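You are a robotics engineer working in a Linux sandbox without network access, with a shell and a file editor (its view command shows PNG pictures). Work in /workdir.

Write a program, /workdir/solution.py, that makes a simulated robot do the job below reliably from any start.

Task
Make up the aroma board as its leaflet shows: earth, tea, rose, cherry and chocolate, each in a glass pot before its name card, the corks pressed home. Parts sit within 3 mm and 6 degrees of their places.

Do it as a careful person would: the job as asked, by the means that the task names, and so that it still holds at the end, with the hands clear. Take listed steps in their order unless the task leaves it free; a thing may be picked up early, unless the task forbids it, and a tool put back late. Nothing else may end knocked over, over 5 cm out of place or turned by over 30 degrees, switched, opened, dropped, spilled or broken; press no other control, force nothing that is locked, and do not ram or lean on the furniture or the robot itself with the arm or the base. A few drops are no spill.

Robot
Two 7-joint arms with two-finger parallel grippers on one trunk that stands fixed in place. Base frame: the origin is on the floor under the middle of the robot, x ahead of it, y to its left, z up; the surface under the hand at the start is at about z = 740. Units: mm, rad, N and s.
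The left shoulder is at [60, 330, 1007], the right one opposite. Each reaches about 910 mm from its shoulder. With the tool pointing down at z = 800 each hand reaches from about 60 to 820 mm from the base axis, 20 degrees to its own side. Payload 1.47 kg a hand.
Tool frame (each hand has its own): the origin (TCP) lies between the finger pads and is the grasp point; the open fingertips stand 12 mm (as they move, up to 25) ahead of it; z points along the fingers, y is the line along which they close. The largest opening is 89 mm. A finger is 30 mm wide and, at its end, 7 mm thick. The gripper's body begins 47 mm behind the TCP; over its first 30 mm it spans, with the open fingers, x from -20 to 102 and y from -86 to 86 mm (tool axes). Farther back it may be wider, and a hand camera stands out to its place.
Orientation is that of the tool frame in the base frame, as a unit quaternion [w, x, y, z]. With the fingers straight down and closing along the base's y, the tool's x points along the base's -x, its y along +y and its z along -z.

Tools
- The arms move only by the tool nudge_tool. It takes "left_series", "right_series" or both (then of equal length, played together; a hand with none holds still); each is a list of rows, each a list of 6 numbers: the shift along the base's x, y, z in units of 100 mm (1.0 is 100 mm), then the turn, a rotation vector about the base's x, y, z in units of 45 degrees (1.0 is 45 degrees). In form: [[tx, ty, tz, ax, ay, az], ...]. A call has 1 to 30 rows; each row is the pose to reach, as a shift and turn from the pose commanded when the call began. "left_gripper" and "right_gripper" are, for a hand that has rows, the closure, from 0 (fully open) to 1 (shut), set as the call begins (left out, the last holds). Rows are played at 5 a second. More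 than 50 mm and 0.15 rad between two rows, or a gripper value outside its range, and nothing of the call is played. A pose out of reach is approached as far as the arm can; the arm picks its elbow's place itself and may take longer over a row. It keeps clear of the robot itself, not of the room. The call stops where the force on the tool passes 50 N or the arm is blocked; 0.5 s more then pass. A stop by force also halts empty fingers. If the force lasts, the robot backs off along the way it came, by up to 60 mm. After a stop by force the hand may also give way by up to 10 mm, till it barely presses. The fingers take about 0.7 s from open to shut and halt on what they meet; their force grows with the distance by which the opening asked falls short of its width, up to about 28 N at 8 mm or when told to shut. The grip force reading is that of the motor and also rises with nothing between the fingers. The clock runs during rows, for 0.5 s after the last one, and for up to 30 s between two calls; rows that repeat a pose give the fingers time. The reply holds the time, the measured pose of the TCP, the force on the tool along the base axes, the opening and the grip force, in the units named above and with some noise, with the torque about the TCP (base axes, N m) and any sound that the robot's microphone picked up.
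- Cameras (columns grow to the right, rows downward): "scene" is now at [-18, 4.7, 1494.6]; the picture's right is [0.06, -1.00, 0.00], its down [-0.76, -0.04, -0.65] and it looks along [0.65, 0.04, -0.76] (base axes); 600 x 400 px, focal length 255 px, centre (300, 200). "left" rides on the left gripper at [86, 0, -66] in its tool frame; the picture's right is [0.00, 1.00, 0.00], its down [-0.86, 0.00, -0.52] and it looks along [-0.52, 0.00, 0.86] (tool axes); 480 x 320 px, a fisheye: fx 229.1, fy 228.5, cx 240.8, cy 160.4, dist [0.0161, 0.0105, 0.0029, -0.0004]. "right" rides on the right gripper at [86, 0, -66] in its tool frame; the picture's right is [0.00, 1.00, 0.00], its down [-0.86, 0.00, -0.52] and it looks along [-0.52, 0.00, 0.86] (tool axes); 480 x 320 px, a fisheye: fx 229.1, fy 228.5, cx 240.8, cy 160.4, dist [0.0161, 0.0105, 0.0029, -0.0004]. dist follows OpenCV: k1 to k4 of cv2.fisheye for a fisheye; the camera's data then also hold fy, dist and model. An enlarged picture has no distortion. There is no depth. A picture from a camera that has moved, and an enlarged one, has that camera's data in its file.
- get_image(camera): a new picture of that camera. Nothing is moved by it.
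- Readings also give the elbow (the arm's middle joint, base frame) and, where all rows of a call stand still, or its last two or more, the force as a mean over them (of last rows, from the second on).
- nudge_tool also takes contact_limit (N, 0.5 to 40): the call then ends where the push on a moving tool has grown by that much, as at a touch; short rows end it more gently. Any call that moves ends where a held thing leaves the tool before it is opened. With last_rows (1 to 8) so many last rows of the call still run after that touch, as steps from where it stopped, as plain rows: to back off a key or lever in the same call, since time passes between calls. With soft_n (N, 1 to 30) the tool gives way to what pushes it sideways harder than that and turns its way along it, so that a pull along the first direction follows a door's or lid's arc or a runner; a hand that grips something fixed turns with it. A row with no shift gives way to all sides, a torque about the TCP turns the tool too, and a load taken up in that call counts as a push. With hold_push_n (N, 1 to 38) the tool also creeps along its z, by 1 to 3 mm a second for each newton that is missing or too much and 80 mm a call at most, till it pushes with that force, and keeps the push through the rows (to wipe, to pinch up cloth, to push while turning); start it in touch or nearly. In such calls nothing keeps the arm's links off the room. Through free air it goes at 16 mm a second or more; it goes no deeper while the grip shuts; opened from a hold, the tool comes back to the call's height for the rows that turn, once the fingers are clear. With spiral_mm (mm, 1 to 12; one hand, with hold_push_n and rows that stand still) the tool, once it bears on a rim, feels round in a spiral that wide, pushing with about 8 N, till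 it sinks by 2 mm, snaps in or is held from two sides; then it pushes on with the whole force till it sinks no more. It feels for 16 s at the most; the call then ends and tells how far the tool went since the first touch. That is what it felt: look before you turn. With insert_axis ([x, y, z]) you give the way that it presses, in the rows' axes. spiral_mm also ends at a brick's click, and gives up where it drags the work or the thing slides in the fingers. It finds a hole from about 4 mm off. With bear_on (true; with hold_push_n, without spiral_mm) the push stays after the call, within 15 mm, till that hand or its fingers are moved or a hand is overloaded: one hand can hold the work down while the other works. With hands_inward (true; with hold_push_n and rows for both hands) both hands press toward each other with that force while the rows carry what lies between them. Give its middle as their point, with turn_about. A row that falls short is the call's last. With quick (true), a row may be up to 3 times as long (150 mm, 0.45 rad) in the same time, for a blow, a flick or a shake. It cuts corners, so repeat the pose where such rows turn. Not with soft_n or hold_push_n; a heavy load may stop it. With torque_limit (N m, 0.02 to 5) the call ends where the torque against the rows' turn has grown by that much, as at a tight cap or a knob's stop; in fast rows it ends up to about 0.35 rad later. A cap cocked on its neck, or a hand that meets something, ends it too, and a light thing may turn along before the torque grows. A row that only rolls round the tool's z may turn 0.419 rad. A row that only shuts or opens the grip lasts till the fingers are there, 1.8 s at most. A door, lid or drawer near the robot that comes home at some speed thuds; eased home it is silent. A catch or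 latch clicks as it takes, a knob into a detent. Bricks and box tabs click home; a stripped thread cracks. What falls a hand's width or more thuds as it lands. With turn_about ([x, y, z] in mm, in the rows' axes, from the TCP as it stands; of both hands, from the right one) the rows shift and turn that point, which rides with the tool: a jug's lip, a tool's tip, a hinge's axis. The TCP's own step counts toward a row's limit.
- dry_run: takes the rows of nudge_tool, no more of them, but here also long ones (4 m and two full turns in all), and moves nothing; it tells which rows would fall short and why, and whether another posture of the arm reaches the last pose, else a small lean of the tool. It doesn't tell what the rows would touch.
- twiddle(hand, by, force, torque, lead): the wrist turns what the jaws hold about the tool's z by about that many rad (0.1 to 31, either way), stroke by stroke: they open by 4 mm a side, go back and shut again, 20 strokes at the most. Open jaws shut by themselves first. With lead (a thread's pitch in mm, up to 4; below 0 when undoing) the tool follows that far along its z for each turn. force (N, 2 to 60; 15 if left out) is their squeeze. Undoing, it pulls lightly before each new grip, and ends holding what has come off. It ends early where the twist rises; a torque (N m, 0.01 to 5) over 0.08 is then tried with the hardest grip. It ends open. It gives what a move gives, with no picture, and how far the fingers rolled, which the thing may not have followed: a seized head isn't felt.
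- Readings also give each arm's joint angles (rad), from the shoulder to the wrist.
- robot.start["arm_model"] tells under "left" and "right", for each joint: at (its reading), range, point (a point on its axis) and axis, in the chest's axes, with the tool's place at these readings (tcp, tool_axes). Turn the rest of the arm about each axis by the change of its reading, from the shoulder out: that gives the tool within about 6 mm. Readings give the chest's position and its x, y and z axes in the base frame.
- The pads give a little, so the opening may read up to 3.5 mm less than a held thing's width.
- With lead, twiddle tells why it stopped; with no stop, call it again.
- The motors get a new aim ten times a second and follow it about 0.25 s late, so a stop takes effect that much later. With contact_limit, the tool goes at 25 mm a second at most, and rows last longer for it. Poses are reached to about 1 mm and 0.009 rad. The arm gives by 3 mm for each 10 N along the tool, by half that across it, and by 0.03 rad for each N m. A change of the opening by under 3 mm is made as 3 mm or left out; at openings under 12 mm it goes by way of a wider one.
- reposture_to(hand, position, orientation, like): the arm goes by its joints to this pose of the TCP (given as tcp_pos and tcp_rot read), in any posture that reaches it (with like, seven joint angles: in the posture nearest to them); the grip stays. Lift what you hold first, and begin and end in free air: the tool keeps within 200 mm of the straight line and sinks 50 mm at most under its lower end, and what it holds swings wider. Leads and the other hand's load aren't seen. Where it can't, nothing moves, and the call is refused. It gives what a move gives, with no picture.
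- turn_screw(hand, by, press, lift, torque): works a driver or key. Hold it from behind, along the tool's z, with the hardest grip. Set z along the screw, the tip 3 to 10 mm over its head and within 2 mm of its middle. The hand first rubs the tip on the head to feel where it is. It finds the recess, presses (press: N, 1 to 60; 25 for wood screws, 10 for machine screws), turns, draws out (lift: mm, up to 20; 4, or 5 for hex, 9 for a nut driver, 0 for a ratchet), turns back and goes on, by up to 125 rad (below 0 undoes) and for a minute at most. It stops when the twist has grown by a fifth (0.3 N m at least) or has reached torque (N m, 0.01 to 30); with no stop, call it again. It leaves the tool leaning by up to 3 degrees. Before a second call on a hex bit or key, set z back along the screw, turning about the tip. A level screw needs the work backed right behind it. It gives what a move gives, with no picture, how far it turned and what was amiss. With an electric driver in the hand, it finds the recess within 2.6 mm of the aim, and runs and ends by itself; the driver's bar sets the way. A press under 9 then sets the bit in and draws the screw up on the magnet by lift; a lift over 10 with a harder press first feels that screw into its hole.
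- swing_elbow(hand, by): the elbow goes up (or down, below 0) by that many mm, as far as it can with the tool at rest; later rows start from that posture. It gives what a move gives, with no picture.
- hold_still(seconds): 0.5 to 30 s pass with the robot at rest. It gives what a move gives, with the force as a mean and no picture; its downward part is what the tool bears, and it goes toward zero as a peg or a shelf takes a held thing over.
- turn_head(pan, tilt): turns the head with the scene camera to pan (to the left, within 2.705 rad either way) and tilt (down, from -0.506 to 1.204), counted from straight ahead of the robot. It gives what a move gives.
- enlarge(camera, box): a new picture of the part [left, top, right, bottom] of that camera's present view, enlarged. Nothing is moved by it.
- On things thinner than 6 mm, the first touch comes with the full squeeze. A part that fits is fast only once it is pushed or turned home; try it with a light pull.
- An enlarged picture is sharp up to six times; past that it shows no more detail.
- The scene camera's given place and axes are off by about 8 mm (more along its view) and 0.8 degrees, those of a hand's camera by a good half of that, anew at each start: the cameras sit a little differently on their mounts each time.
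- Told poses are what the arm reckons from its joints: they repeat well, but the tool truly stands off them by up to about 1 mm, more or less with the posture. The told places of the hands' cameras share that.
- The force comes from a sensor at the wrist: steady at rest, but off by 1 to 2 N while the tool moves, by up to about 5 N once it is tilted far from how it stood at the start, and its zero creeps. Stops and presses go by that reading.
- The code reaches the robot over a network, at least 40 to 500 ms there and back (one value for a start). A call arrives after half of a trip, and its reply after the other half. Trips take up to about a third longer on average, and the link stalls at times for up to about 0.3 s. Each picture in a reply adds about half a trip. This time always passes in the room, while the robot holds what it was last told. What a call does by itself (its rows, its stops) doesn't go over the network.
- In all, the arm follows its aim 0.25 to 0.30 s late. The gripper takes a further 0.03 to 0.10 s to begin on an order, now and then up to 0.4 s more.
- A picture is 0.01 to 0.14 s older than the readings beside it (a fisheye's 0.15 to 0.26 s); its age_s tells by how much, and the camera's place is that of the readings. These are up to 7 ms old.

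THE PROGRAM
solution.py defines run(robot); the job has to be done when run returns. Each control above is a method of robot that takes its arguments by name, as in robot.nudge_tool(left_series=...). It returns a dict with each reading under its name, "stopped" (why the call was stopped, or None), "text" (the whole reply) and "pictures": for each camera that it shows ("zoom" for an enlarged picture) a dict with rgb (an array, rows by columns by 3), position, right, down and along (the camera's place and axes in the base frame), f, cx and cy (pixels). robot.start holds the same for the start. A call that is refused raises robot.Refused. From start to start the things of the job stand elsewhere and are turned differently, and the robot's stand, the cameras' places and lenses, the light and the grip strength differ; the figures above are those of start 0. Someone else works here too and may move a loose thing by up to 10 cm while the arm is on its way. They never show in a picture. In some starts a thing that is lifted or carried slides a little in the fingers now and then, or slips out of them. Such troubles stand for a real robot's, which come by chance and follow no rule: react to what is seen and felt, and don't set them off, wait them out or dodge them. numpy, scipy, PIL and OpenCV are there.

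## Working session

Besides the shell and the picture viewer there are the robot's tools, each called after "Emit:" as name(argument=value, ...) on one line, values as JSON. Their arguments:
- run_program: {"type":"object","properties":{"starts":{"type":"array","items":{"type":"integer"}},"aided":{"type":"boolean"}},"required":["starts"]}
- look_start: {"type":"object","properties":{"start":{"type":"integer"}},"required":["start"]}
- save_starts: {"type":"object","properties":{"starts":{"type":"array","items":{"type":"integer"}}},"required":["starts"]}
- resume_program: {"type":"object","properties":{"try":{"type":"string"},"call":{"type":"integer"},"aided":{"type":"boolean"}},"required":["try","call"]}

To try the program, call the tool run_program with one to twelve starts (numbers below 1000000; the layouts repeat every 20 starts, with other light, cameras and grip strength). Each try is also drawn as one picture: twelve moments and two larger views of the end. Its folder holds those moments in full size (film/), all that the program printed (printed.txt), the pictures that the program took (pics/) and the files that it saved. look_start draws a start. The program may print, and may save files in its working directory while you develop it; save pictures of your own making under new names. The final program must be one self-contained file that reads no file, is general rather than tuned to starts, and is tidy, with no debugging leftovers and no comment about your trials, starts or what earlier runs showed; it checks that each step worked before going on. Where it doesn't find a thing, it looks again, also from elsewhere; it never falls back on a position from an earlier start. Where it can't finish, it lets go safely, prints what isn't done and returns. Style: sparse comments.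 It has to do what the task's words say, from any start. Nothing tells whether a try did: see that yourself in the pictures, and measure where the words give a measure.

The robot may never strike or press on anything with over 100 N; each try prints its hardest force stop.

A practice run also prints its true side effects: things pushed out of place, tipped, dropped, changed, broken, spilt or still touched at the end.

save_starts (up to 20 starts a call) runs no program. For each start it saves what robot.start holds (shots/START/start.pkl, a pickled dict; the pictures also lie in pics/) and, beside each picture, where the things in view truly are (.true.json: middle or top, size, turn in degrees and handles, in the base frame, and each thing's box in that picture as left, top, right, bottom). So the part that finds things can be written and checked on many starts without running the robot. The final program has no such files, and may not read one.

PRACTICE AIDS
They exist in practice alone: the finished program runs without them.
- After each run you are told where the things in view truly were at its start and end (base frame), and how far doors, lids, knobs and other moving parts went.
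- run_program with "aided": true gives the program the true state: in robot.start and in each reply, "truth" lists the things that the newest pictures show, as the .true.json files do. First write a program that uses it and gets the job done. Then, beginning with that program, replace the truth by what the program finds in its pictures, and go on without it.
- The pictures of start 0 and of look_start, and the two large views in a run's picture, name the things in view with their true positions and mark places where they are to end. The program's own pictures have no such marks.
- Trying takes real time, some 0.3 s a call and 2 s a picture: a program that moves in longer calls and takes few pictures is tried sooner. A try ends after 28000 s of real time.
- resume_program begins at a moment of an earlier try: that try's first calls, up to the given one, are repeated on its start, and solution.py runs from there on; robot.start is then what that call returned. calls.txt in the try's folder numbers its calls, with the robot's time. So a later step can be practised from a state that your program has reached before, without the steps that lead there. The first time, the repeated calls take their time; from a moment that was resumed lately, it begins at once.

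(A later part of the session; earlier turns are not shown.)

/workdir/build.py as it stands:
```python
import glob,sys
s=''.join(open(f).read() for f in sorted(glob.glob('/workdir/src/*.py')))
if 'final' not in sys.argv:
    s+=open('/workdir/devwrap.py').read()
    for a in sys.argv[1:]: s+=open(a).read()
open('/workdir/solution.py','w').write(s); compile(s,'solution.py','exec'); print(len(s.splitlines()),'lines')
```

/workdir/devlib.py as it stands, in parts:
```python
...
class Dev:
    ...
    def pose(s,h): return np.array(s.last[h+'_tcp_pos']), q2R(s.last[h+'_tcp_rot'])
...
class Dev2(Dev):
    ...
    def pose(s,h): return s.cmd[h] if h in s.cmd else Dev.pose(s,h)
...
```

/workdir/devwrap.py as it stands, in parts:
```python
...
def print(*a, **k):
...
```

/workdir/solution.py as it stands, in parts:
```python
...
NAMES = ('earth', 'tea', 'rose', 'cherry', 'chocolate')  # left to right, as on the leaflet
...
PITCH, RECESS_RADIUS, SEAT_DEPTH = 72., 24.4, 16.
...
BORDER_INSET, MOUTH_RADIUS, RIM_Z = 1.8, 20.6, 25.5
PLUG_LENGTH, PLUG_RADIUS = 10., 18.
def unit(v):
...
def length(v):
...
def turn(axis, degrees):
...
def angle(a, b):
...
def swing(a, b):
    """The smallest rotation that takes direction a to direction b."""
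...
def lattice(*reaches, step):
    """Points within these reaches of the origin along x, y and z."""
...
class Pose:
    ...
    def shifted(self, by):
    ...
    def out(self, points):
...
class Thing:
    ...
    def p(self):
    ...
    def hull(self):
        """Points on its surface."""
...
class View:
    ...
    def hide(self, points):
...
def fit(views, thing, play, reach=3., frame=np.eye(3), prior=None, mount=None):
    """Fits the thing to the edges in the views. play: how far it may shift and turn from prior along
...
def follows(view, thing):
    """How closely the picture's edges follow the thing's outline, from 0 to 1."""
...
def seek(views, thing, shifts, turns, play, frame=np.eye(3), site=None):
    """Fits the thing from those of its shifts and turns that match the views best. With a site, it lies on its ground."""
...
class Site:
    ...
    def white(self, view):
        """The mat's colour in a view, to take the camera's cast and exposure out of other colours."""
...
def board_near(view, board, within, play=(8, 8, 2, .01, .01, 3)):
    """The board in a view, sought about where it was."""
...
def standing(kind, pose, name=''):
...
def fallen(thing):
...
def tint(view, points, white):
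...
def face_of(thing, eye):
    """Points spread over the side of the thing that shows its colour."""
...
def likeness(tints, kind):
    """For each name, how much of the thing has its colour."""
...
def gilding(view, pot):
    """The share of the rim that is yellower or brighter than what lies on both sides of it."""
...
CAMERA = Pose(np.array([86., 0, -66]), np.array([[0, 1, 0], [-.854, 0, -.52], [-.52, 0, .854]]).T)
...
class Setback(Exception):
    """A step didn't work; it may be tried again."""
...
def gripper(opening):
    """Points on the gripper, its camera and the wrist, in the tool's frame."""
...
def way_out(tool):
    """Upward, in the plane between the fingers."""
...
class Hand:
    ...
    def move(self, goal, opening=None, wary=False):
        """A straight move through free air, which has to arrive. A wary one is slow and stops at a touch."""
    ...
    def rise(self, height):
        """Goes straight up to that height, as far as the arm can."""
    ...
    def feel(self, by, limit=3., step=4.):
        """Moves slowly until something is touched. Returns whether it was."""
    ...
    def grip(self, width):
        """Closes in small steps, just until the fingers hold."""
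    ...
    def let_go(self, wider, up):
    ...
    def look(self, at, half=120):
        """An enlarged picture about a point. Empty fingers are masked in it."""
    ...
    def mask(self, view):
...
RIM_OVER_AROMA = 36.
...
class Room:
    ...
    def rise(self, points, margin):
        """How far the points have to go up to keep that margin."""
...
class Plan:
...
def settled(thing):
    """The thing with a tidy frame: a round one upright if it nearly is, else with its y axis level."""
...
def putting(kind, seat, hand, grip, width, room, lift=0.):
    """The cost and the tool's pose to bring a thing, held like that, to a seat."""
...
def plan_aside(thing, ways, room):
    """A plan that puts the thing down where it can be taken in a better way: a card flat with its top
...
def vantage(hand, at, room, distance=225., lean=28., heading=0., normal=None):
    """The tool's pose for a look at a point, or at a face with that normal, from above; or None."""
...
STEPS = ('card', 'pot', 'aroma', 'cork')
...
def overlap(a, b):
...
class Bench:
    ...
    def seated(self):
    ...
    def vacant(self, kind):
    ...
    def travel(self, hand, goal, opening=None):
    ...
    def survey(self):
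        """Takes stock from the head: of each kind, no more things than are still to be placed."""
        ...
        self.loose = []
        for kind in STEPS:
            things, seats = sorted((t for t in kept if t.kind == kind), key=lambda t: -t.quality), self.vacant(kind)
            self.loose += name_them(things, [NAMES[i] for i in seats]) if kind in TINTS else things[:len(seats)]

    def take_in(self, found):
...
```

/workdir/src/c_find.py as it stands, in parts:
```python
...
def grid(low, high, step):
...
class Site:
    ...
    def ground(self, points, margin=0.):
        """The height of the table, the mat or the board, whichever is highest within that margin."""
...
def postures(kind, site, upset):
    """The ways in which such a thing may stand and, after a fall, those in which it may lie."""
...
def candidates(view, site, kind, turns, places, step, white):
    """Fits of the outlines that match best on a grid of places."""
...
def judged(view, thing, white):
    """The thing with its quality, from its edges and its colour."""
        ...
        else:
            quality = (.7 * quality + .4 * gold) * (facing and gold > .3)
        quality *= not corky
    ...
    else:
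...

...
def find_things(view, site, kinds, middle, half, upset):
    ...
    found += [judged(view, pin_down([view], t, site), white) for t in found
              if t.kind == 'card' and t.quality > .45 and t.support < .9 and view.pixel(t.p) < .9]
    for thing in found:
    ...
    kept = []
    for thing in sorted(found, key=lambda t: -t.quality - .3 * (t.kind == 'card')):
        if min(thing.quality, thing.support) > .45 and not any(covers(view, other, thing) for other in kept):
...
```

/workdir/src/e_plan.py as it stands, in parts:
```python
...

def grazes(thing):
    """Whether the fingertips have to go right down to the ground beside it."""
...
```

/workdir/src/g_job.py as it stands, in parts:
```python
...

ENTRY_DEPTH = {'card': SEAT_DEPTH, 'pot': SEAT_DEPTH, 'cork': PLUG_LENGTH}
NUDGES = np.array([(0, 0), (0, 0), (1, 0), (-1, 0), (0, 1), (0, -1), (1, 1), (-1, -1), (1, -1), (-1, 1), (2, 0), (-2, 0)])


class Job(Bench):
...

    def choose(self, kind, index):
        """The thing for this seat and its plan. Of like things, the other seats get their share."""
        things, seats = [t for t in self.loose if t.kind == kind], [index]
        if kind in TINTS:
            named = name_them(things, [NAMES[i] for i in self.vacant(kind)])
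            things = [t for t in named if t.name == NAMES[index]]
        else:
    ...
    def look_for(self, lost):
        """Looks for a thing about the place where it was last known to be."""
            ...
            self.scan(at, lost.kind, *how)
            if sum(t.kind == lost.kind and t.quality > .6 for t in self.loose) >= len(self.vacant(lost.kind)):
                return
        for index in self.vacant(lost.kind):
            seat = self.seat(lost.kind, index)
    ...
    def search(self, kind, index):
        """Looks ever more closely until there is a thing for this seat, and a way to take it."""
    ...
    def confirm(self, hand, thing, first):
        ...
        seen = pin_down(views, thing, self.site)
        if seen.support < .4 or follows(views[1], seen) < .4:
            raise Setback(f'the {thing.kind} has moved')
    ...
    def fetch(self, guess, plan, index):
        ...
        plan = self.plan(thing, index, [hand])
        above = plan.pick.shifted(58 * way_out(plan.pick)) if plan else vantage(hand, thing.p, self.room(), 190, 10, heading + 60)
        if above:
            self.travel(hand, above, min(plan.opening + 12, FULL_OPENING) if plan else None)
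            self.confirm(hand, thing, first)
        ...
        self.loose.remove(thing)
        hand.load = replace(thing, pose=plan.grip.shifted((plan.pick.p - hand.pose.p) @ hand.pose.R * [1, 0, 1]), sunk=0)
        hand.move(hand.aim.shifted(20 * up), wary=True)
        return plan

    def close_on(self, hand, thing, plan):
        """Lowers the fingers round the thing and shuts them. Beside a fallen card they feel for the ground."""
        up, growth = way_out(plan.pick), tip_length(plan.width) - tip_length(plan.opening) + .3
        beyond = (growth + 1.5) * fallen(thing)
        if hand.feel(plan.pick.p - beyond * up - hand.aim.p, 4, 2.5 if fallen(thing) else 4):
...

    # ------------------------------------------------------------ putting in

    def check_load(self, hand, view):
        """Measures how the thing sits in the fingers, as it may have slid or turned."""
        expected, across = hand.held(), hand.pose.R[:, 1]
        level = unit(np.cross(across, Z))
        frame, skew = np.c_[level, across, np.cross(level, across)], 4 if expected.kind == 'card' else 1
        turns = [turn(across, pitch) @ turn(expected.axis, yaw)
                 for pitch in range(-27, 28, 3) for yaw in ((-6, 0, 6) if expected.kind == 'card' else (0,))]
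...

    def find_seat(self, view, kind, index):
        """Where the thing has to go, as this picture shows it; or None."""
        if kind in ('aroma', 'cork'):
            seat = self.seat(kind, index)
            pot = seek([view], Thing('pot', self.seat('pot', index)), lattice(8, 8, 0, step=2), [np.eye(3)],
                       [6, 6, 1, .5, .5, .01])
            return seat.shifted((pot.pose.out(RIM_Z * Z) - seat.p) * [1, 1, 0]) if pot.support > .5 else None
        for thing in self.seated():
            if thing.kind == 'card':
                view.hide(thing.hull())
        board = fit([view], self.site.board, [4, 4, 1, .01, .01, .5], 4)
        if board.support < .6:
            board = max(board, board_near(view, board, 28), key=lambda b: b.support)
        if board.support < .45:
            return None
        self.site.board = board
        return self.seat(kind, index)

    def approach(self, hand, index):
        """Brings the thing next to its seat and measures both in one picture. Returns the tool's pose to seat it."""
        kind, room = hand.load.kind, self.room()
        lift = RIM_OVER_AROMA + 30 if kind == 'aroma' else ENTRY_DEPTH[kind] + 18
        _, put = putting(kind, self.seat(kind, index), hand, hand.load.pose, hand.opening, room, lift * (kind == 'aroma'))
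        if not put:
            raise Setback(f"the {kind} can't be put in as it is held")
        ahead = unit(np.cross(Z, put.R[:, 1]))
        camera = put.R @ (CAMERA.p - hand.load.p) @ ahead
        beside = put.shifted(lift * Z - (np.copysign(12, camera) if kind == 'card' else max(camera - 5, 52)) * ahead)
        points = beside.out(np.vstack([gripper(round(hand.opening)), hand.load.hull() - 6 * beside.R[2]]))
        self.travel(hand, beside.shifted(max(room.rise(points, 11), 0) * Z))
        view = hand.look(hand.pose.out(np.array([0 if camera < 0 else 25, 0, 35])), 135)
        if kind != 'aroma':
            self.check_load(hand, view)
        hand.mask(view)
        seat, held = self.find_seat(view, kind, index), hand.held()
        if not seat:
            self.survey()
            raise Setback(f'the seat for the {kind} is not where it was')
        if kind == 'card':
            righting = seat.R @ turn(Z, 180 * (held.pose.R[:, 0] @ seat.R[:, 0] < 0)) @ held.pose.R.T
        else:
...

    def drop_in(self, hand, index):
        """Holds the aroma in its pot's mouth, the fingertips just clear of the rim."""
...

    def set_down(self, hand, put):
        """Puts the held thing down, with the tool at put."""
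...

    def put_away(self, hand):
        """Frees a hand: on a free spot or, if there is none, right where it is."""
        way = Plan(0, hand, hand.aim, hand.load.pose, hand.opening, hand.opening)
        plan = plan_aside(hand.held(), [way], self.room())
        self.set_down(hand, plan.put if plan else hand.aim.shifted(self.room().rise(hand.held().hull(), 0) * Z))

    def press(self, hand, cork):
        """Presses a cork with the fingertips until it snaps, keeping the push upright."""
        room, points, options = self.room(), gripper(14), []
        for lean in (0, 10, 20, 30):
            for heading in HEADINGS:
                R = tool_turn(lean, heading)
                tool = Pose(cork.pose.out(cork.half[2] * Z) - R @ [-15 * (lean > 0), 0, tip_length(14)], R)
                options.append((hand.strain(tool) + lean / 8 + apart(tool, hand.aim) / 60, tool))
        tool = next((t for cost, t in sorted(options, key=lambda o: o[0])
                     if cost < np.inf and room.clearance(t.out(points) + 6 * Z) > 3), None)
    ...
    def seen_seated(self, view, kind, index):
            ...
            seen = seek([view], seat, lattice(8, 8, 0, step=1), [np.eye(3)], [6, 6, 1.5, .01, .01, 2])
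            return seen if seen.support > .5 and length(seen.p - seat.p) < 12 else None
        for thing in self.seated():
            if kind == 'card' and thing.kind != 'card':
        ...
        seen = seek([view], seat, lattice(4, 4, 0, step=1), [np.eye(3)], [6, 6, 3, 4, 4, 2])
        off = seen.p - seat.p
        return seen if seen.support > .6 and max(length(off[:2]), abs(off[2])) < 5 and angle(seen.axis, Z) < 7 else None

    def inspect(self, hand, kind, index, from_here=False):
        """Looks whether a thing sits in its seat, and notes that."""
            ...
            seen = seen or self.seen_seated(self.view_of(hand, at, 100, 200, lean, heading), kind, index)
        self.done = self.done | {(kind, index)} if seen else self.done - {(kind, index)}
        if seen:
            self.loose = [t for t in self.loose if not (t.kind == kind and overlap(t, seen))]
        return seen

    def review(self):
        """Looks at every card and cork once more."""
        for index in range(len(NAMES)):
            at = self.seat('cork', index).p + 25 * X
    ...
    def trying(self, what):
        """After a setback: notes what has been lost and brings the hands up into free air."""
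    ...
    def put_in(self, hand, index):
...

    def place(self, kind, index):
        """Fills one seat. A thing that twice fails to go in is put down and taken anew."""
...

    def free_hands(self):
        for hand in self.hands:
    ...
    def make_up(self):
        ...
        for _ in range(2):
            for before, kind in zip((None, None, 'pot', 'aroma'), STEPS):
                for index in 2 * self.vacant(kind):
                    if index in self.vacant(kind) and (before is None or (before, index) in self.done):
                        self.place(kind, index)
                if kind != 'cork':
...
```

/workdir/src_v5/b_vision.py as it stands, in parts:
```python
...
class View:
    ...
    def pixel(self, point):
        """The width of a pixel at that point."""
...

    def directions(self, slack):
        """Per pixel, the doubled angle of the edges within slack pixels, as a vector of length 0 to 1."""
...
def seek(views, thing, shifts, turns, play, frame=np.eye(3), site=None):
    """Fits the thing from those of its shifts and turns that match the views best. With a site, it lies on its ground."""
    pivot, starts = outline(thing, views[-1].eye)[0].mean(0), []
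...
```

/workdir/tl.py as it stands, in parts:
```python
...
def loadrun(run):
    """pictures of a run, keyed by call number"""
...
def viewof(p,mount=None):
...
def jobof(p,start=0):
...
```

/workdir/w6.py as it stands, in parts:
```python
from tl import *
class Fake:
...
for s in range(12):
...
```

```bash
cd /workdir; python y1.py cork 40 | cut -c1-170
```

```text
10 down [-23. 287. -16.] az-66 | l c27 L165 hd-6>0 aside t90 | l c2 L90 hd0>-15 seat 2s
t5 flat [  96. -308.   -4.] az-97 | r c3 L45 hd-97>15 seat 0s
t2 flat [-219. -248.  -14.] az-119 | l c4 L90 hd-119>-15 seat 0s
t6 down [ -82. -241.  -16.] az-100 | r c26 L165 hd5>-0 aside t90 | r c2 L90 hd-0>15 seat 2s
10 flat [ 108. -180.   -4.] az-136 NONE 0s
t5 down [-208. -108.  -26.] az54 | l c43 L-135 hd-21>-180 aside t90 | r c1 L60 hd-0>15 seat 3s
t2 flat [ -76. -199.   -4.] az33 | r c2 L90 hd33>0 seat 0s
t6 down [ -91. -260.  -16.] az-134 | r c26 L165 hd16>-0 aside t90 | l c2 L90 hd-0>-15 seat 2s
10 down [-63. 300. -16.] az180 | l c26 L165 hd-0>0 aside t90 | l c2 L90 hd0>-15 seat 2s
t5 flat [  6. 327.  -4.] az-18 | l c2 L90 hd-18>-15 seat 0s
t2 down [ 124. -254.  -16.] az-98 | r c30 L165 hd-83>-0 aside t90 | l c2 L90 hd0>-15 seat 1s
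t6 down [ 138. -320.  -16.] az-49 | r c30 L165 hd-79>0 aside t90 | r c2 L90 hd0>-0 seat 1s
10 flat [ 134. -232.   -4.] az-10 | r c5 L90 hd-10>0 seat 0s
t5 down [ 75. 280. -16.] az96 | l c28 L165 hd36>0 aside t90 | l c2 L90 hd0>-15 seat 1s
t2 down [-62. 284. -16.] az15 | l c26 L165 hd-0>0 aside t90 | l c2 L90 hd-0>-15 seat 2s
t6 down [   3. -311.  -16.] az-101 | r c26 L165 hd4>0 aside t90 | r c4 L75 hd-0>15 seat 1s
10 flat [  90. -286.   -4.] az124 NONE 0s
t5 flat [137.  41.  -4.] az93 | l c10 L60 hd93>0 seat 0s
t2 flat [ 107. -181.   -4.] az45 | r c31 L150 hd45>-0 aside t90 | l c2 L90 hd0>-15 seat 0s
t6 flat [  8. 303.  -4.] az133 | l c5 L45 hd133>-0 seat 0s
10 flat [ -4. 230.  -4.] az52 | l c2 L60 hd52>-15 seat 0s
t5 down [ 116. -302.  -16.] az-64 | r c29 L165 hd-64>0 aside t90 | r c2 L90 hd-0>15 seat 1s
t2 down [  85. -323.  -16.] az131 | r c28 L165 hd41>-0 aside t90 | l c2 L90 hd0>-15 seat 1s
t6 flat [ 129. -246.   -4.] az-49 | r c4 L90 hd-49>15 seat 0s
10 flat [-85. -46.  -4.] az176 | l c7 L45 hd176>0 seat 0s
t5 down [105.   7. -16.] az124 NONE 1s
t2 down [ 54. 238. -16.] az89 | l c28 L165 hd14>-0 aside t90 | l c2 L90 hd-0>-15 seat 1s
t6 flat [-80. 271.  -4.] az-158 | r c7 L45 hd-158>-0 seat 0s
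10 down [-156.   17.  -26.] az-172 | r c27 L165 hd8>-0 aside t90 | l c2 L90 hd-0>-15 seat 2s
t5 down [-159.  114.  -26.] az70 | l c27 L165 hd-5>0 aside t90 | l c2 L90 hd-0>0 seat 2s
t2 down [ -1. 305. -16.] az26 | l c26 L165 hd-4>-0 aside t90 | l c2 L90 hd-0>-15 seat 1s
t6 flat [  53. -213.   -4.] az140 NONE 0s
10 flat [  46. -272.   -4.] az142 | r c6 L60 hd142>0 seat 0s
t5 down [-51. 272. -16.] az-84 | l c27 L165 hd-9>0 aside t90 | l c2 L90 hd0>-15 seat 2s
t2 down [-182. -281.  -26.] az25 | l c42 L-135 hd-50>180 aside t90 | r c1 L60 hd-0>0 seat 2s
t6 flat [-109.  139.   -4.] az166 | r c5 L45 hd166>15 seat 0s
10 down [  70. -269.  -16.] az-152 | r c28 L165 hd-17>-0 aside t90 | r c2 L90 hd-0>0 seat 1s
t5 flat [-160.  306.  -14.] az-72 | l c4 L90 hd-72>-15 seat 0s
t2 flat [-205.  221.  -14.] az137 | r c5 L60 hd137>15 seat 0s
t6 flat [-69. 249.  -4.] az31 | l c1 L60 hd31>-15 seat 0s
[((np.str_('down'), 'N'), 1), ((np.str_('down'), 'fS'), 19), ((np.str_('flat'), 'N'), 3), ((np.str_('flat'), 'S'), 16), ((np.str_('flat'), 'fS'), 1)]
```

```bash
cd /workdir; python - <<'E'
def sub(f,a,b):
    s=open(f).read(); assert s.count(a)==1,(f,a,s.count(a)); open(f,'w').write(s.replace(a,b))
f='src/g_job.py'
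sub(f,'''ENTRY_DEPTH = {'card': SEAT_DEPTH, 'pot': SEAT_DEPTH, 'cork': PLUG_LENGTH}
NUDGES = np.array([(0, 0), (0, 0), (1, 0), (-1, 0), (0, 1), (0, -1), (1, 1), (-1, -1), (1, -1), (-1, 1), (2, 0), (-2, 0)])
''','''ENTRY_DEPTH = {'card': SEAT_DEPTH, 'pot': SEAT_DEPTH, 'cork': PLUG_LENGTH}
NEEDS = {'aroma': 'pot', 'cork': 'aroma'}
NUDGES = np.array([(0, 0), (0, 0), (1, 0), (-1, 0), (0, 1), (0, -1), (1, 1), (-1, -1), (1, -1), (-1, 1), (2, 0)])
''')
sub(f,'''    def choose(self, kind, index):
        """The thing for this seat and its plan. Of like things, the other seats get their share."""
        things, seats = [t for t in self.loose if t.kind == kind], [index]
''','''    def choose(self, kind, index):
        """The thing for this seat and its plan. Of like things, the other seats get their share."""
        self.ghosts += [t for t in self.loose if t.tries > 2]
        self.loose = [t for t in self.loose if t.tries <= 2]
        things, seats = [t for t in self.loose if t.kind == kind], [index]
''')
sub(f,'''            if sum(t.kind == lost.kind and t.quality > .6 for t in self.loose) >= len(self.vacant(lost.kind)):
                return
''','''            like = [t for t in self.loose if t.kind == lost.kind and t.quality > .6 and t.name == lost.name]
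            if len(like) >= (1 if lost.name else len(self.vacant(lost.kind))):
                return
''')
sub(f,"if seen.support < .4 or follows(views[1], seen) < .4:","if seen.support < .4 or follows(views[1], seen) < (.25 if fallen(thing) else .4):")
sub(f,'''        above = plan.pick.shifted(58 * way_out(plan.pick)) if plan else vantage(hand, thing.p, self.room(), 190, 10, heading + 60)
        if above:
''','''        above = (plan.pick.shifted(58 * way_out(plan.pick)) if plan
                 else vantage(hand, thing.p, self.room(), 190, 10, heading + 60))
        if above:
''')
sub(f,'''        hand.load = replace(thing, pose=plan.grip.shifted((plan.pick.p - hand.pose.p) @ hand.pose.R * [1, 0, 1]), sunk=0)
''','''        short = (plan.pick.p - hand.pose.p) @ hand.pose.R * [1, 0, 1]
        hand.load = replace(thing, pose=plan.grip.shifted(short), sunk=0, tries=0)
''')
s=open(f).read(); a=s.index('    def close_on'); b=s.index('    # ------------------------------------------------------------ putting in')
s=s[:a]+s[a:b].replace('fallen(thing)','grazes(thing)')+s[b:]
a=s.index('    def find_seat'); b=s.index('    def drop_in')
s=s[:a]+'''    def find_seat(self, view, kind, index):
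        """Where the thing has to go, as this picture shows it; or None."""
        if kind in NEEDS:
            seat = self.seat(kind, index)
            pot = seek([view], Thing('pot', self.seat('pot', index)), lattice(8, 8, 0, step=2), [np.eye(3)],
                       [6, 6, 1, .5, .5, .01])
            there = pot.support > .5 and gilding(view, pot) > .5
            return seat.shifted((pot.pose.out(RIM_Z * Z) - seat.p) * [1, 1, 0]) if there else None
        for thing in self.seated():
            if thing.kind == 'card':
                view.hide(thing.hull())
        board = fit([view], self.site.board, [4, 4, 1, .01, .01, .5], 4)
        if board.support < .6:
            board = max(board, board_near(view, board, 28), key=lambda b: b.support)
        if board.support < .45:
            return None
        self.site.board = board
        return self.seat(kind, index)

    def look_at_seat(self, hand, index, back):
        """Brings the thing next to its seat and measures both in one picture. Returns the seat, or None."""
        kind, room = hand.load.kind, self.room()
        seat, over = self.seat(kind, index), (RIM_OVER_AROMA + 30) * (kind == 'aroma')
        _, put = putting(kind, seat, hand, hand.load.pose, hand.opening, room, over)
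        if not put:
            raise Setback(f"the {kind} can't be put in as it is held")
        ahead = unit(np.cross(Z, put.R[:, 1]))
        camera = put.R @ (CAMERA.p - hand.load.p) @ ahead
        back += np.copysign(12, camera) if kind == 'card' else max(camera - 5, 52)
        beside = put.shifted((over or ENTRY_DEPTH[kind] + 18) * Z - back * ahead)
        points = beside.out(np.vstack([gripper(round(hand.opening)), hand.load.hull() - 6 * beside.R[2]]))
        self.travel(hand, beside.shifted(max(room.rise(points, 11), 0) * Z))
        mouth = np.r_[seat.p[:2], self.site.board.p[2] + RIM_OVER_AROMA * (kind in NEEDS)]
        view = hand.look((hand.held().p + mouth) / 2, 135)
        self.check_load(hand, view)
        hand.mask(view)
        return self.find_seat(view, kind, index)

    def approach(self, hand, index):
        """The tool's pose that seats the held thing. If there is no seat, it is put down to take stock."""
        kind = hand.load.kind
        seat = self.look_at_seat(hand, index, 0) or self.look_at_seat(hand, index, 18)
        if not seat:
            self.put_away(hand)
            self.survey()
            if kind in NEEDS:
                self.inspect(hand, 'pot', index)
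            raise Setback(f'the seat for the {kind} is not where it was')
        held = hand.held()
        if kind == 'card':
            righting = seat.R @ turn(Z, 180 * (held.pose.R[:, 0] @ seat.R[:, 0] < 0)) @ held.pose.R.T
        else:
            righting = swing(held.axis, Z) if kind != 'aroma' else np.eye(3)
        R = righting @ hand.pose.R
        return Pose(seat.p - R @ hand.load.p, R)

'''+s[b:]
open(f,'w').write(s)
sub(f,'''        expected, across = hand.held(), hand.pose.R[:, 1]
''','''        expected, across = hand.held(), hand.pose.R[:, 1]
        if expected.kind == 'aroma':
            return
''')
s=open(f).read(); a=s.index('    def set_down'); b=s.index('    def press(')
s=s[:a]+'''    def put_away(self, hand):
        """Puts the held thing down: on a free spot or, if there is none, right where it is."""
        self.check_load(hand, hand.look(hand.held().p))
        room, way = self.room(), Plan(0, hand, hand.aim, hand.load.pose, hand.opening, hand.opening)
        plan = plan_aside(hand.held(), [way], room)
        put = plan.put if plan else hand.aim.shifted(room.rise(hand.held().hull(), 0) * Z)
        self.travel(hand, put.shifted(18 * Z))
        hand.feel(-32 * Z, step=2.5)
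        hand.move(hand.aim.shifted(.5 * Z))
        held = hand.held()
        self.upset.add(held.kind)
        self.loose.append(settled(replace(held, close=True, sunk=standing(held.kind, held.pose).sunk)))
        hand.let_go(10, 50)

'''+s[b:]
open(f,'w').write(s)
sub(f,'''            return seen if seen.support > .5 and length(seen.p - seat.p) < 12 else None
''','''            colour = likeness(tint(view, face_of(seen, view.eye), self.site.white(view)), kind)[index]
            clear = seen.support > .5 and (follows(view, seen) > .7 or colour > .08)
            return seen if clear and length(seen.p - seat.p) < 12 else None
''')
sub(f,'''        off = seen.p - seat.p
        return seen if seen.support > .6 and max(length(off[:2]), abs(off[2])) < 5 and angle(seen.axis, Z) < 7 else None
''','''        off, clear = seen.p - seat.p, seen.support > .6 and (kind != 'pot' or gilding(view, seen) > .5)
        return seen if clear and max(length(off[:2]), abs(off[2])) < 5 and angle(seen.axis, Z) < 7 else None
''')
sub(f,'''        self.done = self.done | {(kind, index)} if seen else self.done - {(kind, index)}
        if seen:
            self.loose = [t for t in self.loose if not (t.kind == kind and overlap(t, seen))]
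        return seen
''','''        if seen:
            self.done.add((kind, index))
            self.loose = [t for t in self.loose if not (t.kind == kind and overlap(t, seen))]
        else:
            self.done.discard((kind, index))
        return seen
''')
s=open(f).read(); a=s.index('    def place('); b=s.index('    def free_hands')
s=s[:a]+'''    def due(self, kind, index):
        return (kind, index) not in self.done and (kind not in NEEDS or (NEEDS[kind], index) in self.done)

    def place(self, kind, index):
        """Fills one seat. A thing that twice fails to go in is put down and taken anew."""
        chances = 0
        for _ in range(8):
            with self.trying(f'{NAMES[index]} {kind}'):
                hand = next((hand for hand in self.hands if hand.load), None)
                if self.lost:
                    lost, self.lost = self.lost, None
                    self.look_for(lost)
                if not self.due(kind, index):
                    break
                if not hand:
                    choice = self.search(kind, index)
                    if not choice:
                        print(f'{NAMES[index]} {kind}: none is within reach')
                        break
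                    plan = self.fetch(*choice, index)
                    hand, chances = plan.hand, 0 if plan.aside else 2
                chances -= 1
                if chances < 0:
                    self.put_away(hand)
                else:
                    self.put_in(hand, index)
        self.free_hands()

'''+s[b:]
open(f,'w').write(s)
sub(f,'''            for before, kind in zip((None, None, 'pot', 'aroma'), STEPS):
                for index in 2 * self.vacant(kind):
                    if index in self.vacant(kind) and (before is None or (before, index) in self.done):
''','''            for kind in STEPS:
                for index in 2 * self.vacant(kind):
                    if self.due(kind, index):
''')
E
grep -n "set_down" src/*.py devwrap.py dropper.py; python build.py; grep -c "" solution.py; awk 'length>120{print FILENAME": "FNR}' src/*.py; grep -h " dry" runs/014_*/log.txt | cut -c1-220 | head -20; python w6.py
```

```text
1907 lines
1907
src/b_vision.py: 251
0 12 card 0.85 0.82 0.80 0.77 0.69 | pot 1.02 1.00 0.90 0.83 0.71/85 | aroma 0.95 0.82 0.77 0.76 0.75 | cork 0.97 0.96 0.95 0.95 0.82
1 12 card 0.79 0.75 0.71 0.64 0.64 | pot 1.00 0.99 0.78/18 0.71 0.65/87 | aroma 0.90 0.87 0.83 0.76 0.70 | cork 0.99 0.97 0.93 0.87 0.87
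2 13 card 0.72 0.70 0.68 0.68 0.61 | pot 1.04 1.00 0.94 0.92 0.60/19 | aroma 0.89 0.83 0.73 0.71 0.46 | cork 1.01 0.97 0.90 0.85 0.80
3 13 card 0.88 0.82 0.79 0.77 0.73 | pot 0.98 0.97 0.93 0.91 0.81 | aroma 0.86 0.85 0.82 0.79 0.57 | cork 0.98 0.98 0.93/33 0.88 0.85/18
4 13 card 0.79 0.73 0.72 0.66 0.57 | pot 0.97 0.95 0.81 0.71 0.65/84 | aroma 0.87 0.78 0.77 0.73 0.63 | cork 1.03/35 1.03 1.01 0.99 0.79/20
5 12 card 0.79 0.76 0.70 0.65 0.57 | pot 0.94 0.92 0.84 0.76 0.74 | aroma 0.91 0.84 0.79 0.78 0.75 | cork 1.00 0.98 0.96/34 0.90 0.69/30
6 13 card 0.83 0.79 0.76 0.75 0.66 | pot 1.04 0.97 0.95 0.79 0.77/18 | aroma 0.93 0.84 0.80 0.76 0.70 | cork 0.99 0.98 0.94 0.93 0.87
7 13 card 0.84 0.82 0.80 0.77 0.66 | pot 1.05 0.96 0.77 0.74 0.72/81 | aroma 0.88 0.86 0.82 0.81 0.80 | cork 0.99 0.93 0.88 0.80 0.69/33
8 14 card 0.82 0.75 0.67 0.66 0.66 | pot 1.06 0.93 0.81/13 0.70 0.50/88 | aroma 0.91 0.87 0.82 0.72 0.49 | cork 1.03 1.00 0.94 0.82 0.78
9 13 card 0.77 0.70 0.69 0.68 0.67 | pot 1.00 0.89 0.85 0.73 | aroma 0.88 0.75 0.74 0.59 0.57 | cork 0.96 0.94 0.89 0.85 0.82
10 14 card 0.79 0.79 0.77 0.69 0.65 | pot 1.03 0.82 0.78/83 0.75 0.74 | aroma 0.91 0.87 0.84 0.77 0.53 | cork 0.98 0.96/24 0.91 0.89 0.86
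11 14 card 0.85 0.81 0.79 0.72 0.71 | pot 1.05/19 1.01 0.93 0.85 0.81 | aroma 0.86 0.85 0.79 0.71 0.70 | cork 1.02 1.00 0.92 0.91 0.78/23
```

```bash
cd /workdir; cat > w7.py <<'E'
from tl import *
for s in map(int,sys.argv[1:]):
    R=loadrun(f'012_start{s}'); ns=[n for n,p in R.items() if 'survey' in p['who']][:3]; j,_=jobof(R[ns[0]]); j.loose=[]
    order=iter([ns[1],ns[0],ns[2]]); j.head_view=lambda m,h: viewof(R[next(order)]); j.park=lambda *a:None
    j.survey()
    T=[t for t in json.load(open(f'shots/{s}/pics/000_scene.true.json'))['things'] if 'pot' in t['name']]
    print(s,'true',[(t['centre'],t['tilt']) for t in T])
    print('   ',[(t.p.round().astype(int).tolist(),round(angle(t.axis,Z)),round(float(t.quality),2)) for t in j.loose if t.kind=='pot'])
E
python w7.py 0 1 4 7 8 9 10; python - <<'E'
import json
for s in range(20):
    T=[t for t in json.load(open(f'/workdir/shots/{s}/pics/000_scene.true.json'))['things'] if t['tilt']>3 and ('pot' in t['name'] or 'cork' in t['name'] or 'card' in t['name'])]
    print(s,[(t['name'][-8:],t['tilt']) for t in T],end='; ')
E
```

```text
0 true [([493.0, 110.0, 776.0], 0), ([596.0, 336.0, 776.0], 0), ([679.0, 406.0, 776.0], 0), ([796.0, 312.0, 776.0], 0), ([509.0, 407.0, 776.0], 0)]
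    [([493, 110, 776], 0, 1.02), ([596, 337, 776], 0, 1.0), ([508, 408, 776], 0, 0.9), ([678, 406, 776], 0, 0.83), ([810, 319, 765], 85, 0.71)]
1 true [([547.0, 238.0, 776.0], 0), ([535.0, 406.0, 771.0], 17), ([770.0, 280.0, 776.0], 0), ([520.0, 308.0, 776.0], 0), ([751.0, 359.0, 776.0], 0)]
    [([519, 308, 776], 0, 1.0), ([546, 238, 776], 0, 0.99), ([534, 406, 770], 18, 0.78), ([749, 359, 776], 0, 0.71), ([774, 280, 773], 87, 0.65)]
4 true [([446.0, 188.0, 766.0], 0), ([642.0, 419.0, 776.0], 0), ([802.0, 359.0, 776.0], 0), ([650.0, 280.0, 776.0], 0), ([714.0, 450.0, 772.0], 23)]
    [([445, 189, 766], 0, 0.97), ([649, 282, 776], 0, 0.95), ([641, 421, 776], 0, 0.81), ([802, 361, 776], 0, 0.71), ([728, 461, 763], 84, 0.65)]
7 true [([486.0, 365.0, 776.0], 0), ([779.0, 354.0, 776.0], 0), ([678.0, 414.0, 776.0], 0), ([654.0, 504.0, 771.0], 18), ([754.0, 429.0, 776.0], 0)]
    [([488, 365, 775], 0, 1.05), ([680, 414, 776], 0, 0.96), ([756, 429, 776], 0, 0.77), ([782, 354, 775], 0, 0.74), ([669, 514, 762], 81, 0.72)]
8 true [([444.0, 203.0, 766.0], 0), ([584.0, 435.0, 776.0], 0), ([488.0, 406.0, 776.0], 0), ([675.0, 506.0, 771.0], 17), ([765.0, 452.0, 776.0], 0)]
    [([489, 407, 775], 0, 1.06), ([585, 437, 776], 0, 0.93), ([445, 201, 769], 13, 0.81), ([765, 454, 776], 0, 0.7), ([676, 503, 762], 88, 0.5)]
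9 true [([496.0, 0.0, 776.0], 0), ([749.0, 134.0, 776.0], 0), ([667.0, 38.0, 776.0], 0), ([510.0, 183.0, 776.0], 0), ([767.0, 47.0, 776.0], 0)]
    [([496, 1, 776], 0, 1.0), ([667, 39, 776], 0, 0.89), ([509, 184, 777], 0, 0.85), ([749, 135, 777], 0, 0.73)]
10 true [([516.0, 142.0, 776.0], 0), ([603.0, 403.0, 771.0], 19), ([487.0, 364.0, 776.0], 0), ([734.0, 352.0, 776.0], 0), ([755.0, 232.0, 776.0], 0)]
    [([516, 142, 775], 0, 1.03), ([487, 364, 775], 0, 0.82), ([613, 408, 762], 83, 0.78), ([755, 232, 776], 0, 0.75), ([734, 352, 775], 0, 0.74)]
0 []; 1 [('lass pot', 17)]; 2 [('lass pot', 18)]; 3 [('lass pot', 20), (' stopper', 19)]; 4 [('lass pot', 23), (' stopper', 38)]; 5 [(' stopper', 28)]; 6 [('lass pot', 17)]; 7 [('lass pot', 18)]; 8 [('lass pot', 17)]; 9 []; 10 [('lass pot', 19)]; 11 [('lass pot', 14)]; 12 [('lass pot', 20)]; 13 [('lass pot', 19)]; 14 [('lass pot', 25), (' stopper', 25)]; 15 []; 16 []; 17 [('lass pot', 90)]; 18 []; 19 [('lass pot', 22)]; 
```

```bash
cd /workdir; cat > w8.py <<'E'
from tl import *
for s in map(int,sys.argv[1:]):
    R=loadrun(f'012_start{s}'); ns=[n for n,p in R.items() if 'survey' in p['who']][:3]; j,_=jobof(R[ns[0]]); j.loose=[]
    T=[t for t in json.load(open(f'shots/{s}/pics/000_scene.true.json'))['things'] if 'pot' in t['name']]
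    for y,n in zip((-360,0,360),ns):
        v=viewof(R[n]); middle=j.site.mat.pose.out(np.array([-50,y,10])); half=np.array([240,220]); step=4
        places,white=grid(middle[:2]-half,middle[:2]+half,step),j.site.white(v)
        F=[judged(v,t,white) for turns in postures('pot',j.site,False) for t in candidates(v,j.site,'pot',turns,places,step,white)]
        for t in T:
            c=np.array(t['centre'])
            near=[f for f in F if length((f.p-c)[:2])<25]
            if near and (c[0]>700 or t['tilt']): print(s,y,t['centre'],t['tilt'],' | '.join(f'd{length(f.p-c):.0f} t{angle(f.axis,Z):.0f} q{f.quality:.2f} s{f.support:.2f} f{follows(v,f):.2f} g{gilding(v,f):.2f}' for f in near if f.quality>.4 or length(f.p-c)<6))
E
python w8.py 0 1 4 7 8 9 10
```

```text
0 360 [796.0, 312.0, 776.0] 0 d1 t1 q0.00 s0.98 f0.82 g0.25 | d18 t20 q0.63 s0.84 f0.71 g0.33 | d19 t85 q0.71 s0.88 f0.81 g0.15 | d3 t88 q0.00 s0.65 f0.37 g0.04
1 360 [535.0, 406.0, 771.0] 17 d1 t18 q0.78 s1.00 f0.81 g0.54 | d11 t88 q0.65 s0.98 f0.80 g0.25
1 360 [770.0, 280.0, 776.0] 0 d2 t1 q0.62 s0.92 f0.69 g0.35 | d4 t87 q0.65 s0.92 f0.67 g0.25 | d21 t88 q0.55 s0.80 f0.62 g0.48
1 360 [751.0, 359.0, 776.0] 0 d2 t1 q0.71 s0.98 f0.78 g0.42 | d5 t87 q0.61 s0.92 f0.80 g0.19
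4 360 [802.0, 359.0, 776.0] 0 d2 t0 q0.71 s0.98 f0.78 g0.42 | d22 t88 q0.57 s0.90 f0.80 g0.24
4 360 [714.0, 450.0, 772.0] 23 d5 t24 q0.61 s0.84 f0.61 g0.46 | d18 t92 q0.54 s0.93 f0.77 g0.40 | d20 t84 q0.65 s0.65 f0.63 g0.15
7 360 [779.0, 354.0, 776.0] 0 d3 t1 q0.74 s1.00 f0.82 g0.42 | d23 t87 q0.70 s0.90 f0.83 g0.15
7 360 [654.0, 504.0, 771.0] 18 d4 t20 q0.71 s0.88 f0.74 g0.49 | d20 t81 q0.72 s0.76 f0.79 g0.19
7 360 [754.0, 429.0, 776.0] 0 d2 t1 q0.77 s1.00 f0.84 g0.46 | d9 t85 q0.67 s0.90 f0.84 g0.23
8 360 [675.0, 506.0, 771.0] 17 d4 t17 q0.00 s0.98 f0.80 g0.08 | d16 t83 q0.51 s0.81 f0.73 g0.15 | d9 t88 q0.50 s0.49 f0.19 g0.23
8 360 [765.0, 452.0, 776.0] 0 d2 t1 q0.70 s0.96 f0.77 g0.40 | d8 t83 q0.61 s0.92 f0.78 g0.10
9 360 [749.0, 134.0, 776.0] 0 d2 t1 q0.73 s1.00 f0.73 g0.54 | d6 t87 q0.66 s1.00 f0.73 g0.52
9 360 [767.0, 47.0, 776.0] 0 d1 t0 q0.00 s0.97 f0.75 g0.23 | d7 t91 q0.45 s0.94 f0.75 g0.12
10 360 [603.0, 403.0, 771.0] 19 d3 t20 q0.63 s0.84 f0.66 g0.42 | d14 t83 q0.78 s0.94 f0.78 g0.12
10 360 [734.0, 352.0, 776.0] 0 d1 t1 q0.74 s1.00 f0.77 g0.50 | d7 t88 q0.57 s0.90 f0.79 g0.31
10 360 [755.0, 232.0, 776.0] 0 d1 t1 q0.75 s1.00 f0.79 g0.50 | d6 t89 q0.55 s0.96 f0.78 g0.31
```

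```bash
cd /workdir; python - <<'E'
def sub(f,a,b):
    s=open(f).read(); assert s.count(a)==1,(f,a,s.count(a)); open(f,'w').write(s.replace(a,b))
sub('src/b_vision.py','''    def directions(self, slack):''','''    def near(self, point):
        return length(point - self.eye) < 600

    def directions(self, slack):''')
sub('src/b_vision.py','''match the views best. With a site, it lies on its ground."""''','''match best. With a site, it lies on the ground."""''')
sub('src/b_vision.py','''"""Fits the thing from those of its shifts and turns that ''','''"""Fits the thing from the shifts and turns that ''')
f='src/c_find.py'
sub(f,"(facing and gold > .3)","(facing and gold >= .3 * view.near(thing.p))")
sub(f,"and view.pixel(t.p) < .9]","and view.near(t.p)]")
sub(f,"key=lambda t: -t.quality - .3 * (t.kind == 'card')):","key=lambda t: -t.quality - .3 * (t.kind == 'card') + .18 * fallen(t)):")
E
python w7.py 0 1 4 7 8 9 10 | grep -v true; python ev.py pot 2 | cut -c1-200
```

```text
    [([493, 110, 776], 0, 1.02), ([596, 337, 776], 0, 1.0), ([508, 408, 776], 0, 0.9), ([678, 406, 776], 0, 0.83), ([795, 312, 776], 0, 0.68)]
    [([519, 308, 776], 0, 1.0), ([546, 238, 776], 0, 0.99), ([534, 406, 770], 18, 0.78), ([749, 359, 776], 0, 0.71), ([768, 280, 776], 0, 0.62)]
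    [([445, 189, 766], 0, 0.97), ([649, 282, 776], 0, 0.95), ([641, 421, 776], 0, 0.81), ([802, 361, 776], 0, 0.71), ([716, 454, 769], 24, 0.61)]
    [([488, 365, 775], 0, 1.05), ([680, 414, 776], 0, 0.96), ([756, 429, 776], 0, 0.77), ([782, 354, 775], 0, 0.74), ([658, 505, 769], 20, 0.71)]
    [([489, 407, 775], 0, 1.06), ([585, 437, 776], 0, 0.93), ([445, 201, 769], 13, 0.81), ([765, 454, 776], 0, 0.7), ([677, 508, 769], 17, 0.6)]
    [([496, 1, 776], 0, 1.0), ([667, 39, 776], 0, 0.89), ([509, 184, 777], 0, 0.85), ([749, 135, 777], 0, 0.73), ([767, 48, 777], 0, 0.62)]
    [([516, 142, 775], 0, 1.03), ([487, 364, 775], 0, 0.82), ([755, 232, 776], 0, 0.75), ([734, 352, 775], 0, 0.74), ([605, 404, 769], 20, 0.63)]
('014_start11', 'small glass pot', (375.0, 302.0, 763.0))
  329 le px1.15 face-0.56 1.5s [' q0.72 s0.94 d2.6 a1']  []
  340 sc px0.91 face0.17 0.8s [' q0.77 s0.93 d3.0 a3']  []
  961 le px1.09 face-0.10 1.0s [' q0.79 s0.84 d2.1 a8']  []
  977 le px1.09 face-0.10 0.5s []  []
('014_start17', 'small glass pot', (435.0, 55.0, 763.0))
  46 sc px0.99 face0.51 1.3s [' q0.91 s0.80 d3.1 a4'] FALSE ['[571 -65 803] t22 q0.50', '[570   2 803] t19 q0.46']
  328 ri px1.16 face-0.02 1.2s [' q0.75 s0.62 d3.7 a4'] FALSE ['[546  -3 773] t89 q0.56', '[546 -71 773] t87 q0.51']
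  347 ri px1.18 face0.36 0.9s [' q0.72 s0.55 d3.3 a3'] FALSE ['[446 172 763] t88 q0.64']
  578 le px0.72 face-0.23 1.0s [' q0.80 s0.92 d2.3 a3']  []
  682 le px0.72 face-0.06 0.9s []  []
```

```bash
cd /workdir; python ev.py card 2 | cut -c1-200
```

```text
('013_start0', 'chocolate name card', (709.0, 131.0, 769.0))
  394 le px1.04 face0.90 6.6s ['choc q0.83 s0.97 d3.4 a2']  []
  404 le px0.88 face0.66 4.3s ['choc q0.88 s0.86 d2.1 a2']  []
  420 le px0.93 face0.71 3.4s ['choc q0.84 s0.90 d1.7 a3']  []
('013_start9', 'tea name card', (709.0, -358.0, 769.0))
  195 ri px1.09 face0.88 5.5s ['tea q0.89 s1.00 d5.5 a1', 'tea q0.54 s0.68 d33.4 a63']  []
  207 ri px0.50 face0.92 4.9s ['tea q0.91 s0.95 d7.6 a2']  []
  212 sc px1.19 face0.29 5.5s []  []
  222 ri px1.15 face0.80 6.2s ['tea q0.85 s0.82 d1.0 a3']  []
  294 ri px1.01 face0.41 6.2s ['tea q0.84 s0.98 d1.5 a1'] FALSE ['eart[ 802 -388  766] t111 q0.47']
  324 ri px0.68 face0.72 5.0s ['tea q0.90 s0.83 d1.0 a1']  []
  330 ri px0.65 face0.82 6.4s ['tea q0.90 s0.66 d2.9 a3']  []
  340 ri px0.75 face0.66 4.5s ['tea q0.92 s0.79 d2.1 a1']  []
  358 ri px1.20 face0.76 6.9s ['tea q0.86 s0.83 d2.0 a4']  []
('013_start9', 'rose name card', (745.0, -34.0, 764.0))
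  287 ri px1.16 face-1.00 5.6s ['rose q0.98 s1.00 d1.6 a2'] FALSE ['choc[ 768 -100  773] t84 q0.55']
  291 sc px1.45 face-0.88 6.8s ['rose q0.64 s0.53 d30.0 a72']  []
  297 ri px0.71 face-0.94 6.6s ['rose q0.99 s0.99 d1.4 a1'] FALSE ['rose[756 -70 791] t0 q0.50']
  304 ri px0.66 face-0.92 8.1s ['rose q0.96 s0.89 d2.4 a2']  []
  318 ri px1.11 face-0.86 5.7s ['rose q0.96 s0.81 d0.8 a2']  []
  378 ri px1.18 face-0.76 4.3s ['rose q0.82 s0.92 d0.7 a0'] FALSE ['choc[ 666 -128  818] t1 q0.54']
  401 le px1.14 face-0.88 4.4s ['rose q0.98 s0.81 d1.0 a0']  []
('013_start9', 'cherry name card', (697.0, -275.0, 773.0))
  355 ri px1.12 face0.85 7.3s ['cher q0.88 s1.00 d1.3 a0']  []
  364 ri px0.53 face0.56 9.2s ['cher q0.90 s0.83 d8.7 a1'] FALSE ['eart[ 809 -383  765] t75 q0.49']
  370 sc px1.29 face0.22 8.7s []  []
  381 ri px1.14 face0.69 7.2s ['cher q0.87 s0.87 d2.2 a1']  []
('013_start9', 'rose name card', (741.0, -35.0, 763.0))
  448 le px1.04 face-0.98 5.8s ['rose q0.98 s1.00 d0.5 a0']  []
('013_start9', 'chocolate name card', (729.0, -138.0, 760.0))
  448 le px1.05 face-0.80 6.9s ['choc q0.87 s0.91 d0.1 a2']  []
('013_start7', 'tea name card', (730.0, 82.0, 761.0))
  116 le px1.16 face0.96 5.5s ['tea q0.86 s0.92 d4.1 a9']  []
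  128 le px0.55 face0.84 7.3s ['tea q0.88 s0.77 d6.2 a3']  []
  139 le px1.16 face0.87 6.0s ['tea q0.89 s0.96 d13.6 a7']  []
  204 le px1.17 face0.93 5.9s ['tea q0.88 s0.95 d3.3 a11']  []
  230 le px0.96 face0.93 9.0s ['tea q0.75 s0.82 d3.4 a6']  []
  269 le px0.55 face0.92 11.1s ['tea q0.47 s0.67 d33.4 a78']  []
  277 le px0.59 face0.88 4.4s ['tea q0.85 s0.82 d10.9 a8']  []
  300 le px0.54 face0.99 5.4s ['tea q0.84 s0.91 d14.5 a6']  []
  314 le px1.11 face0.93 5.8s ['tea q0.69 s0.93 d4.8 a32']  []
  418 le px0.78 face0.84 7.4s ['tea q0.92 s0.82 d7.8 a1'] FALSE ['cher[735  14 774] t116 q0.46']
  450 le px1.02 face0.88 8.4s ['tea q0.92 s0.82 d3.5 a5'] FALSE ['choc[743 161 790] t0 q0.47', 'choc[669 152 794] t91 q0.47']
  686 le px0.82 face0.83 5.6s ['tea q0.88 s0.83 d9.3 a2']  []
('013_start7', 'rose name card', (510.0, 171.0, 752.0))
  222 le px0.99 face-0.99 3.8s ['rose q0.98 s1.00 d1.9 a2']  []
  250 le px0.41 face-0.71 4.2s ['rose q0.93 s0.87 d2.0 a2']  []
('012_start0', 'cherry name card', (706.0, -26.0, 770.0))
  141 sc px1.15 face0.30 7.9s [] FALSE ['eart[ 803 -149  765] t105 q0.45']
  175 ri px1.19 face0.49 8.7s ['cher q0.74 s0.99 d8.9 a2']  []
```

```bash
cd /workdir; python build.py
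```

```text
1910 lines
```

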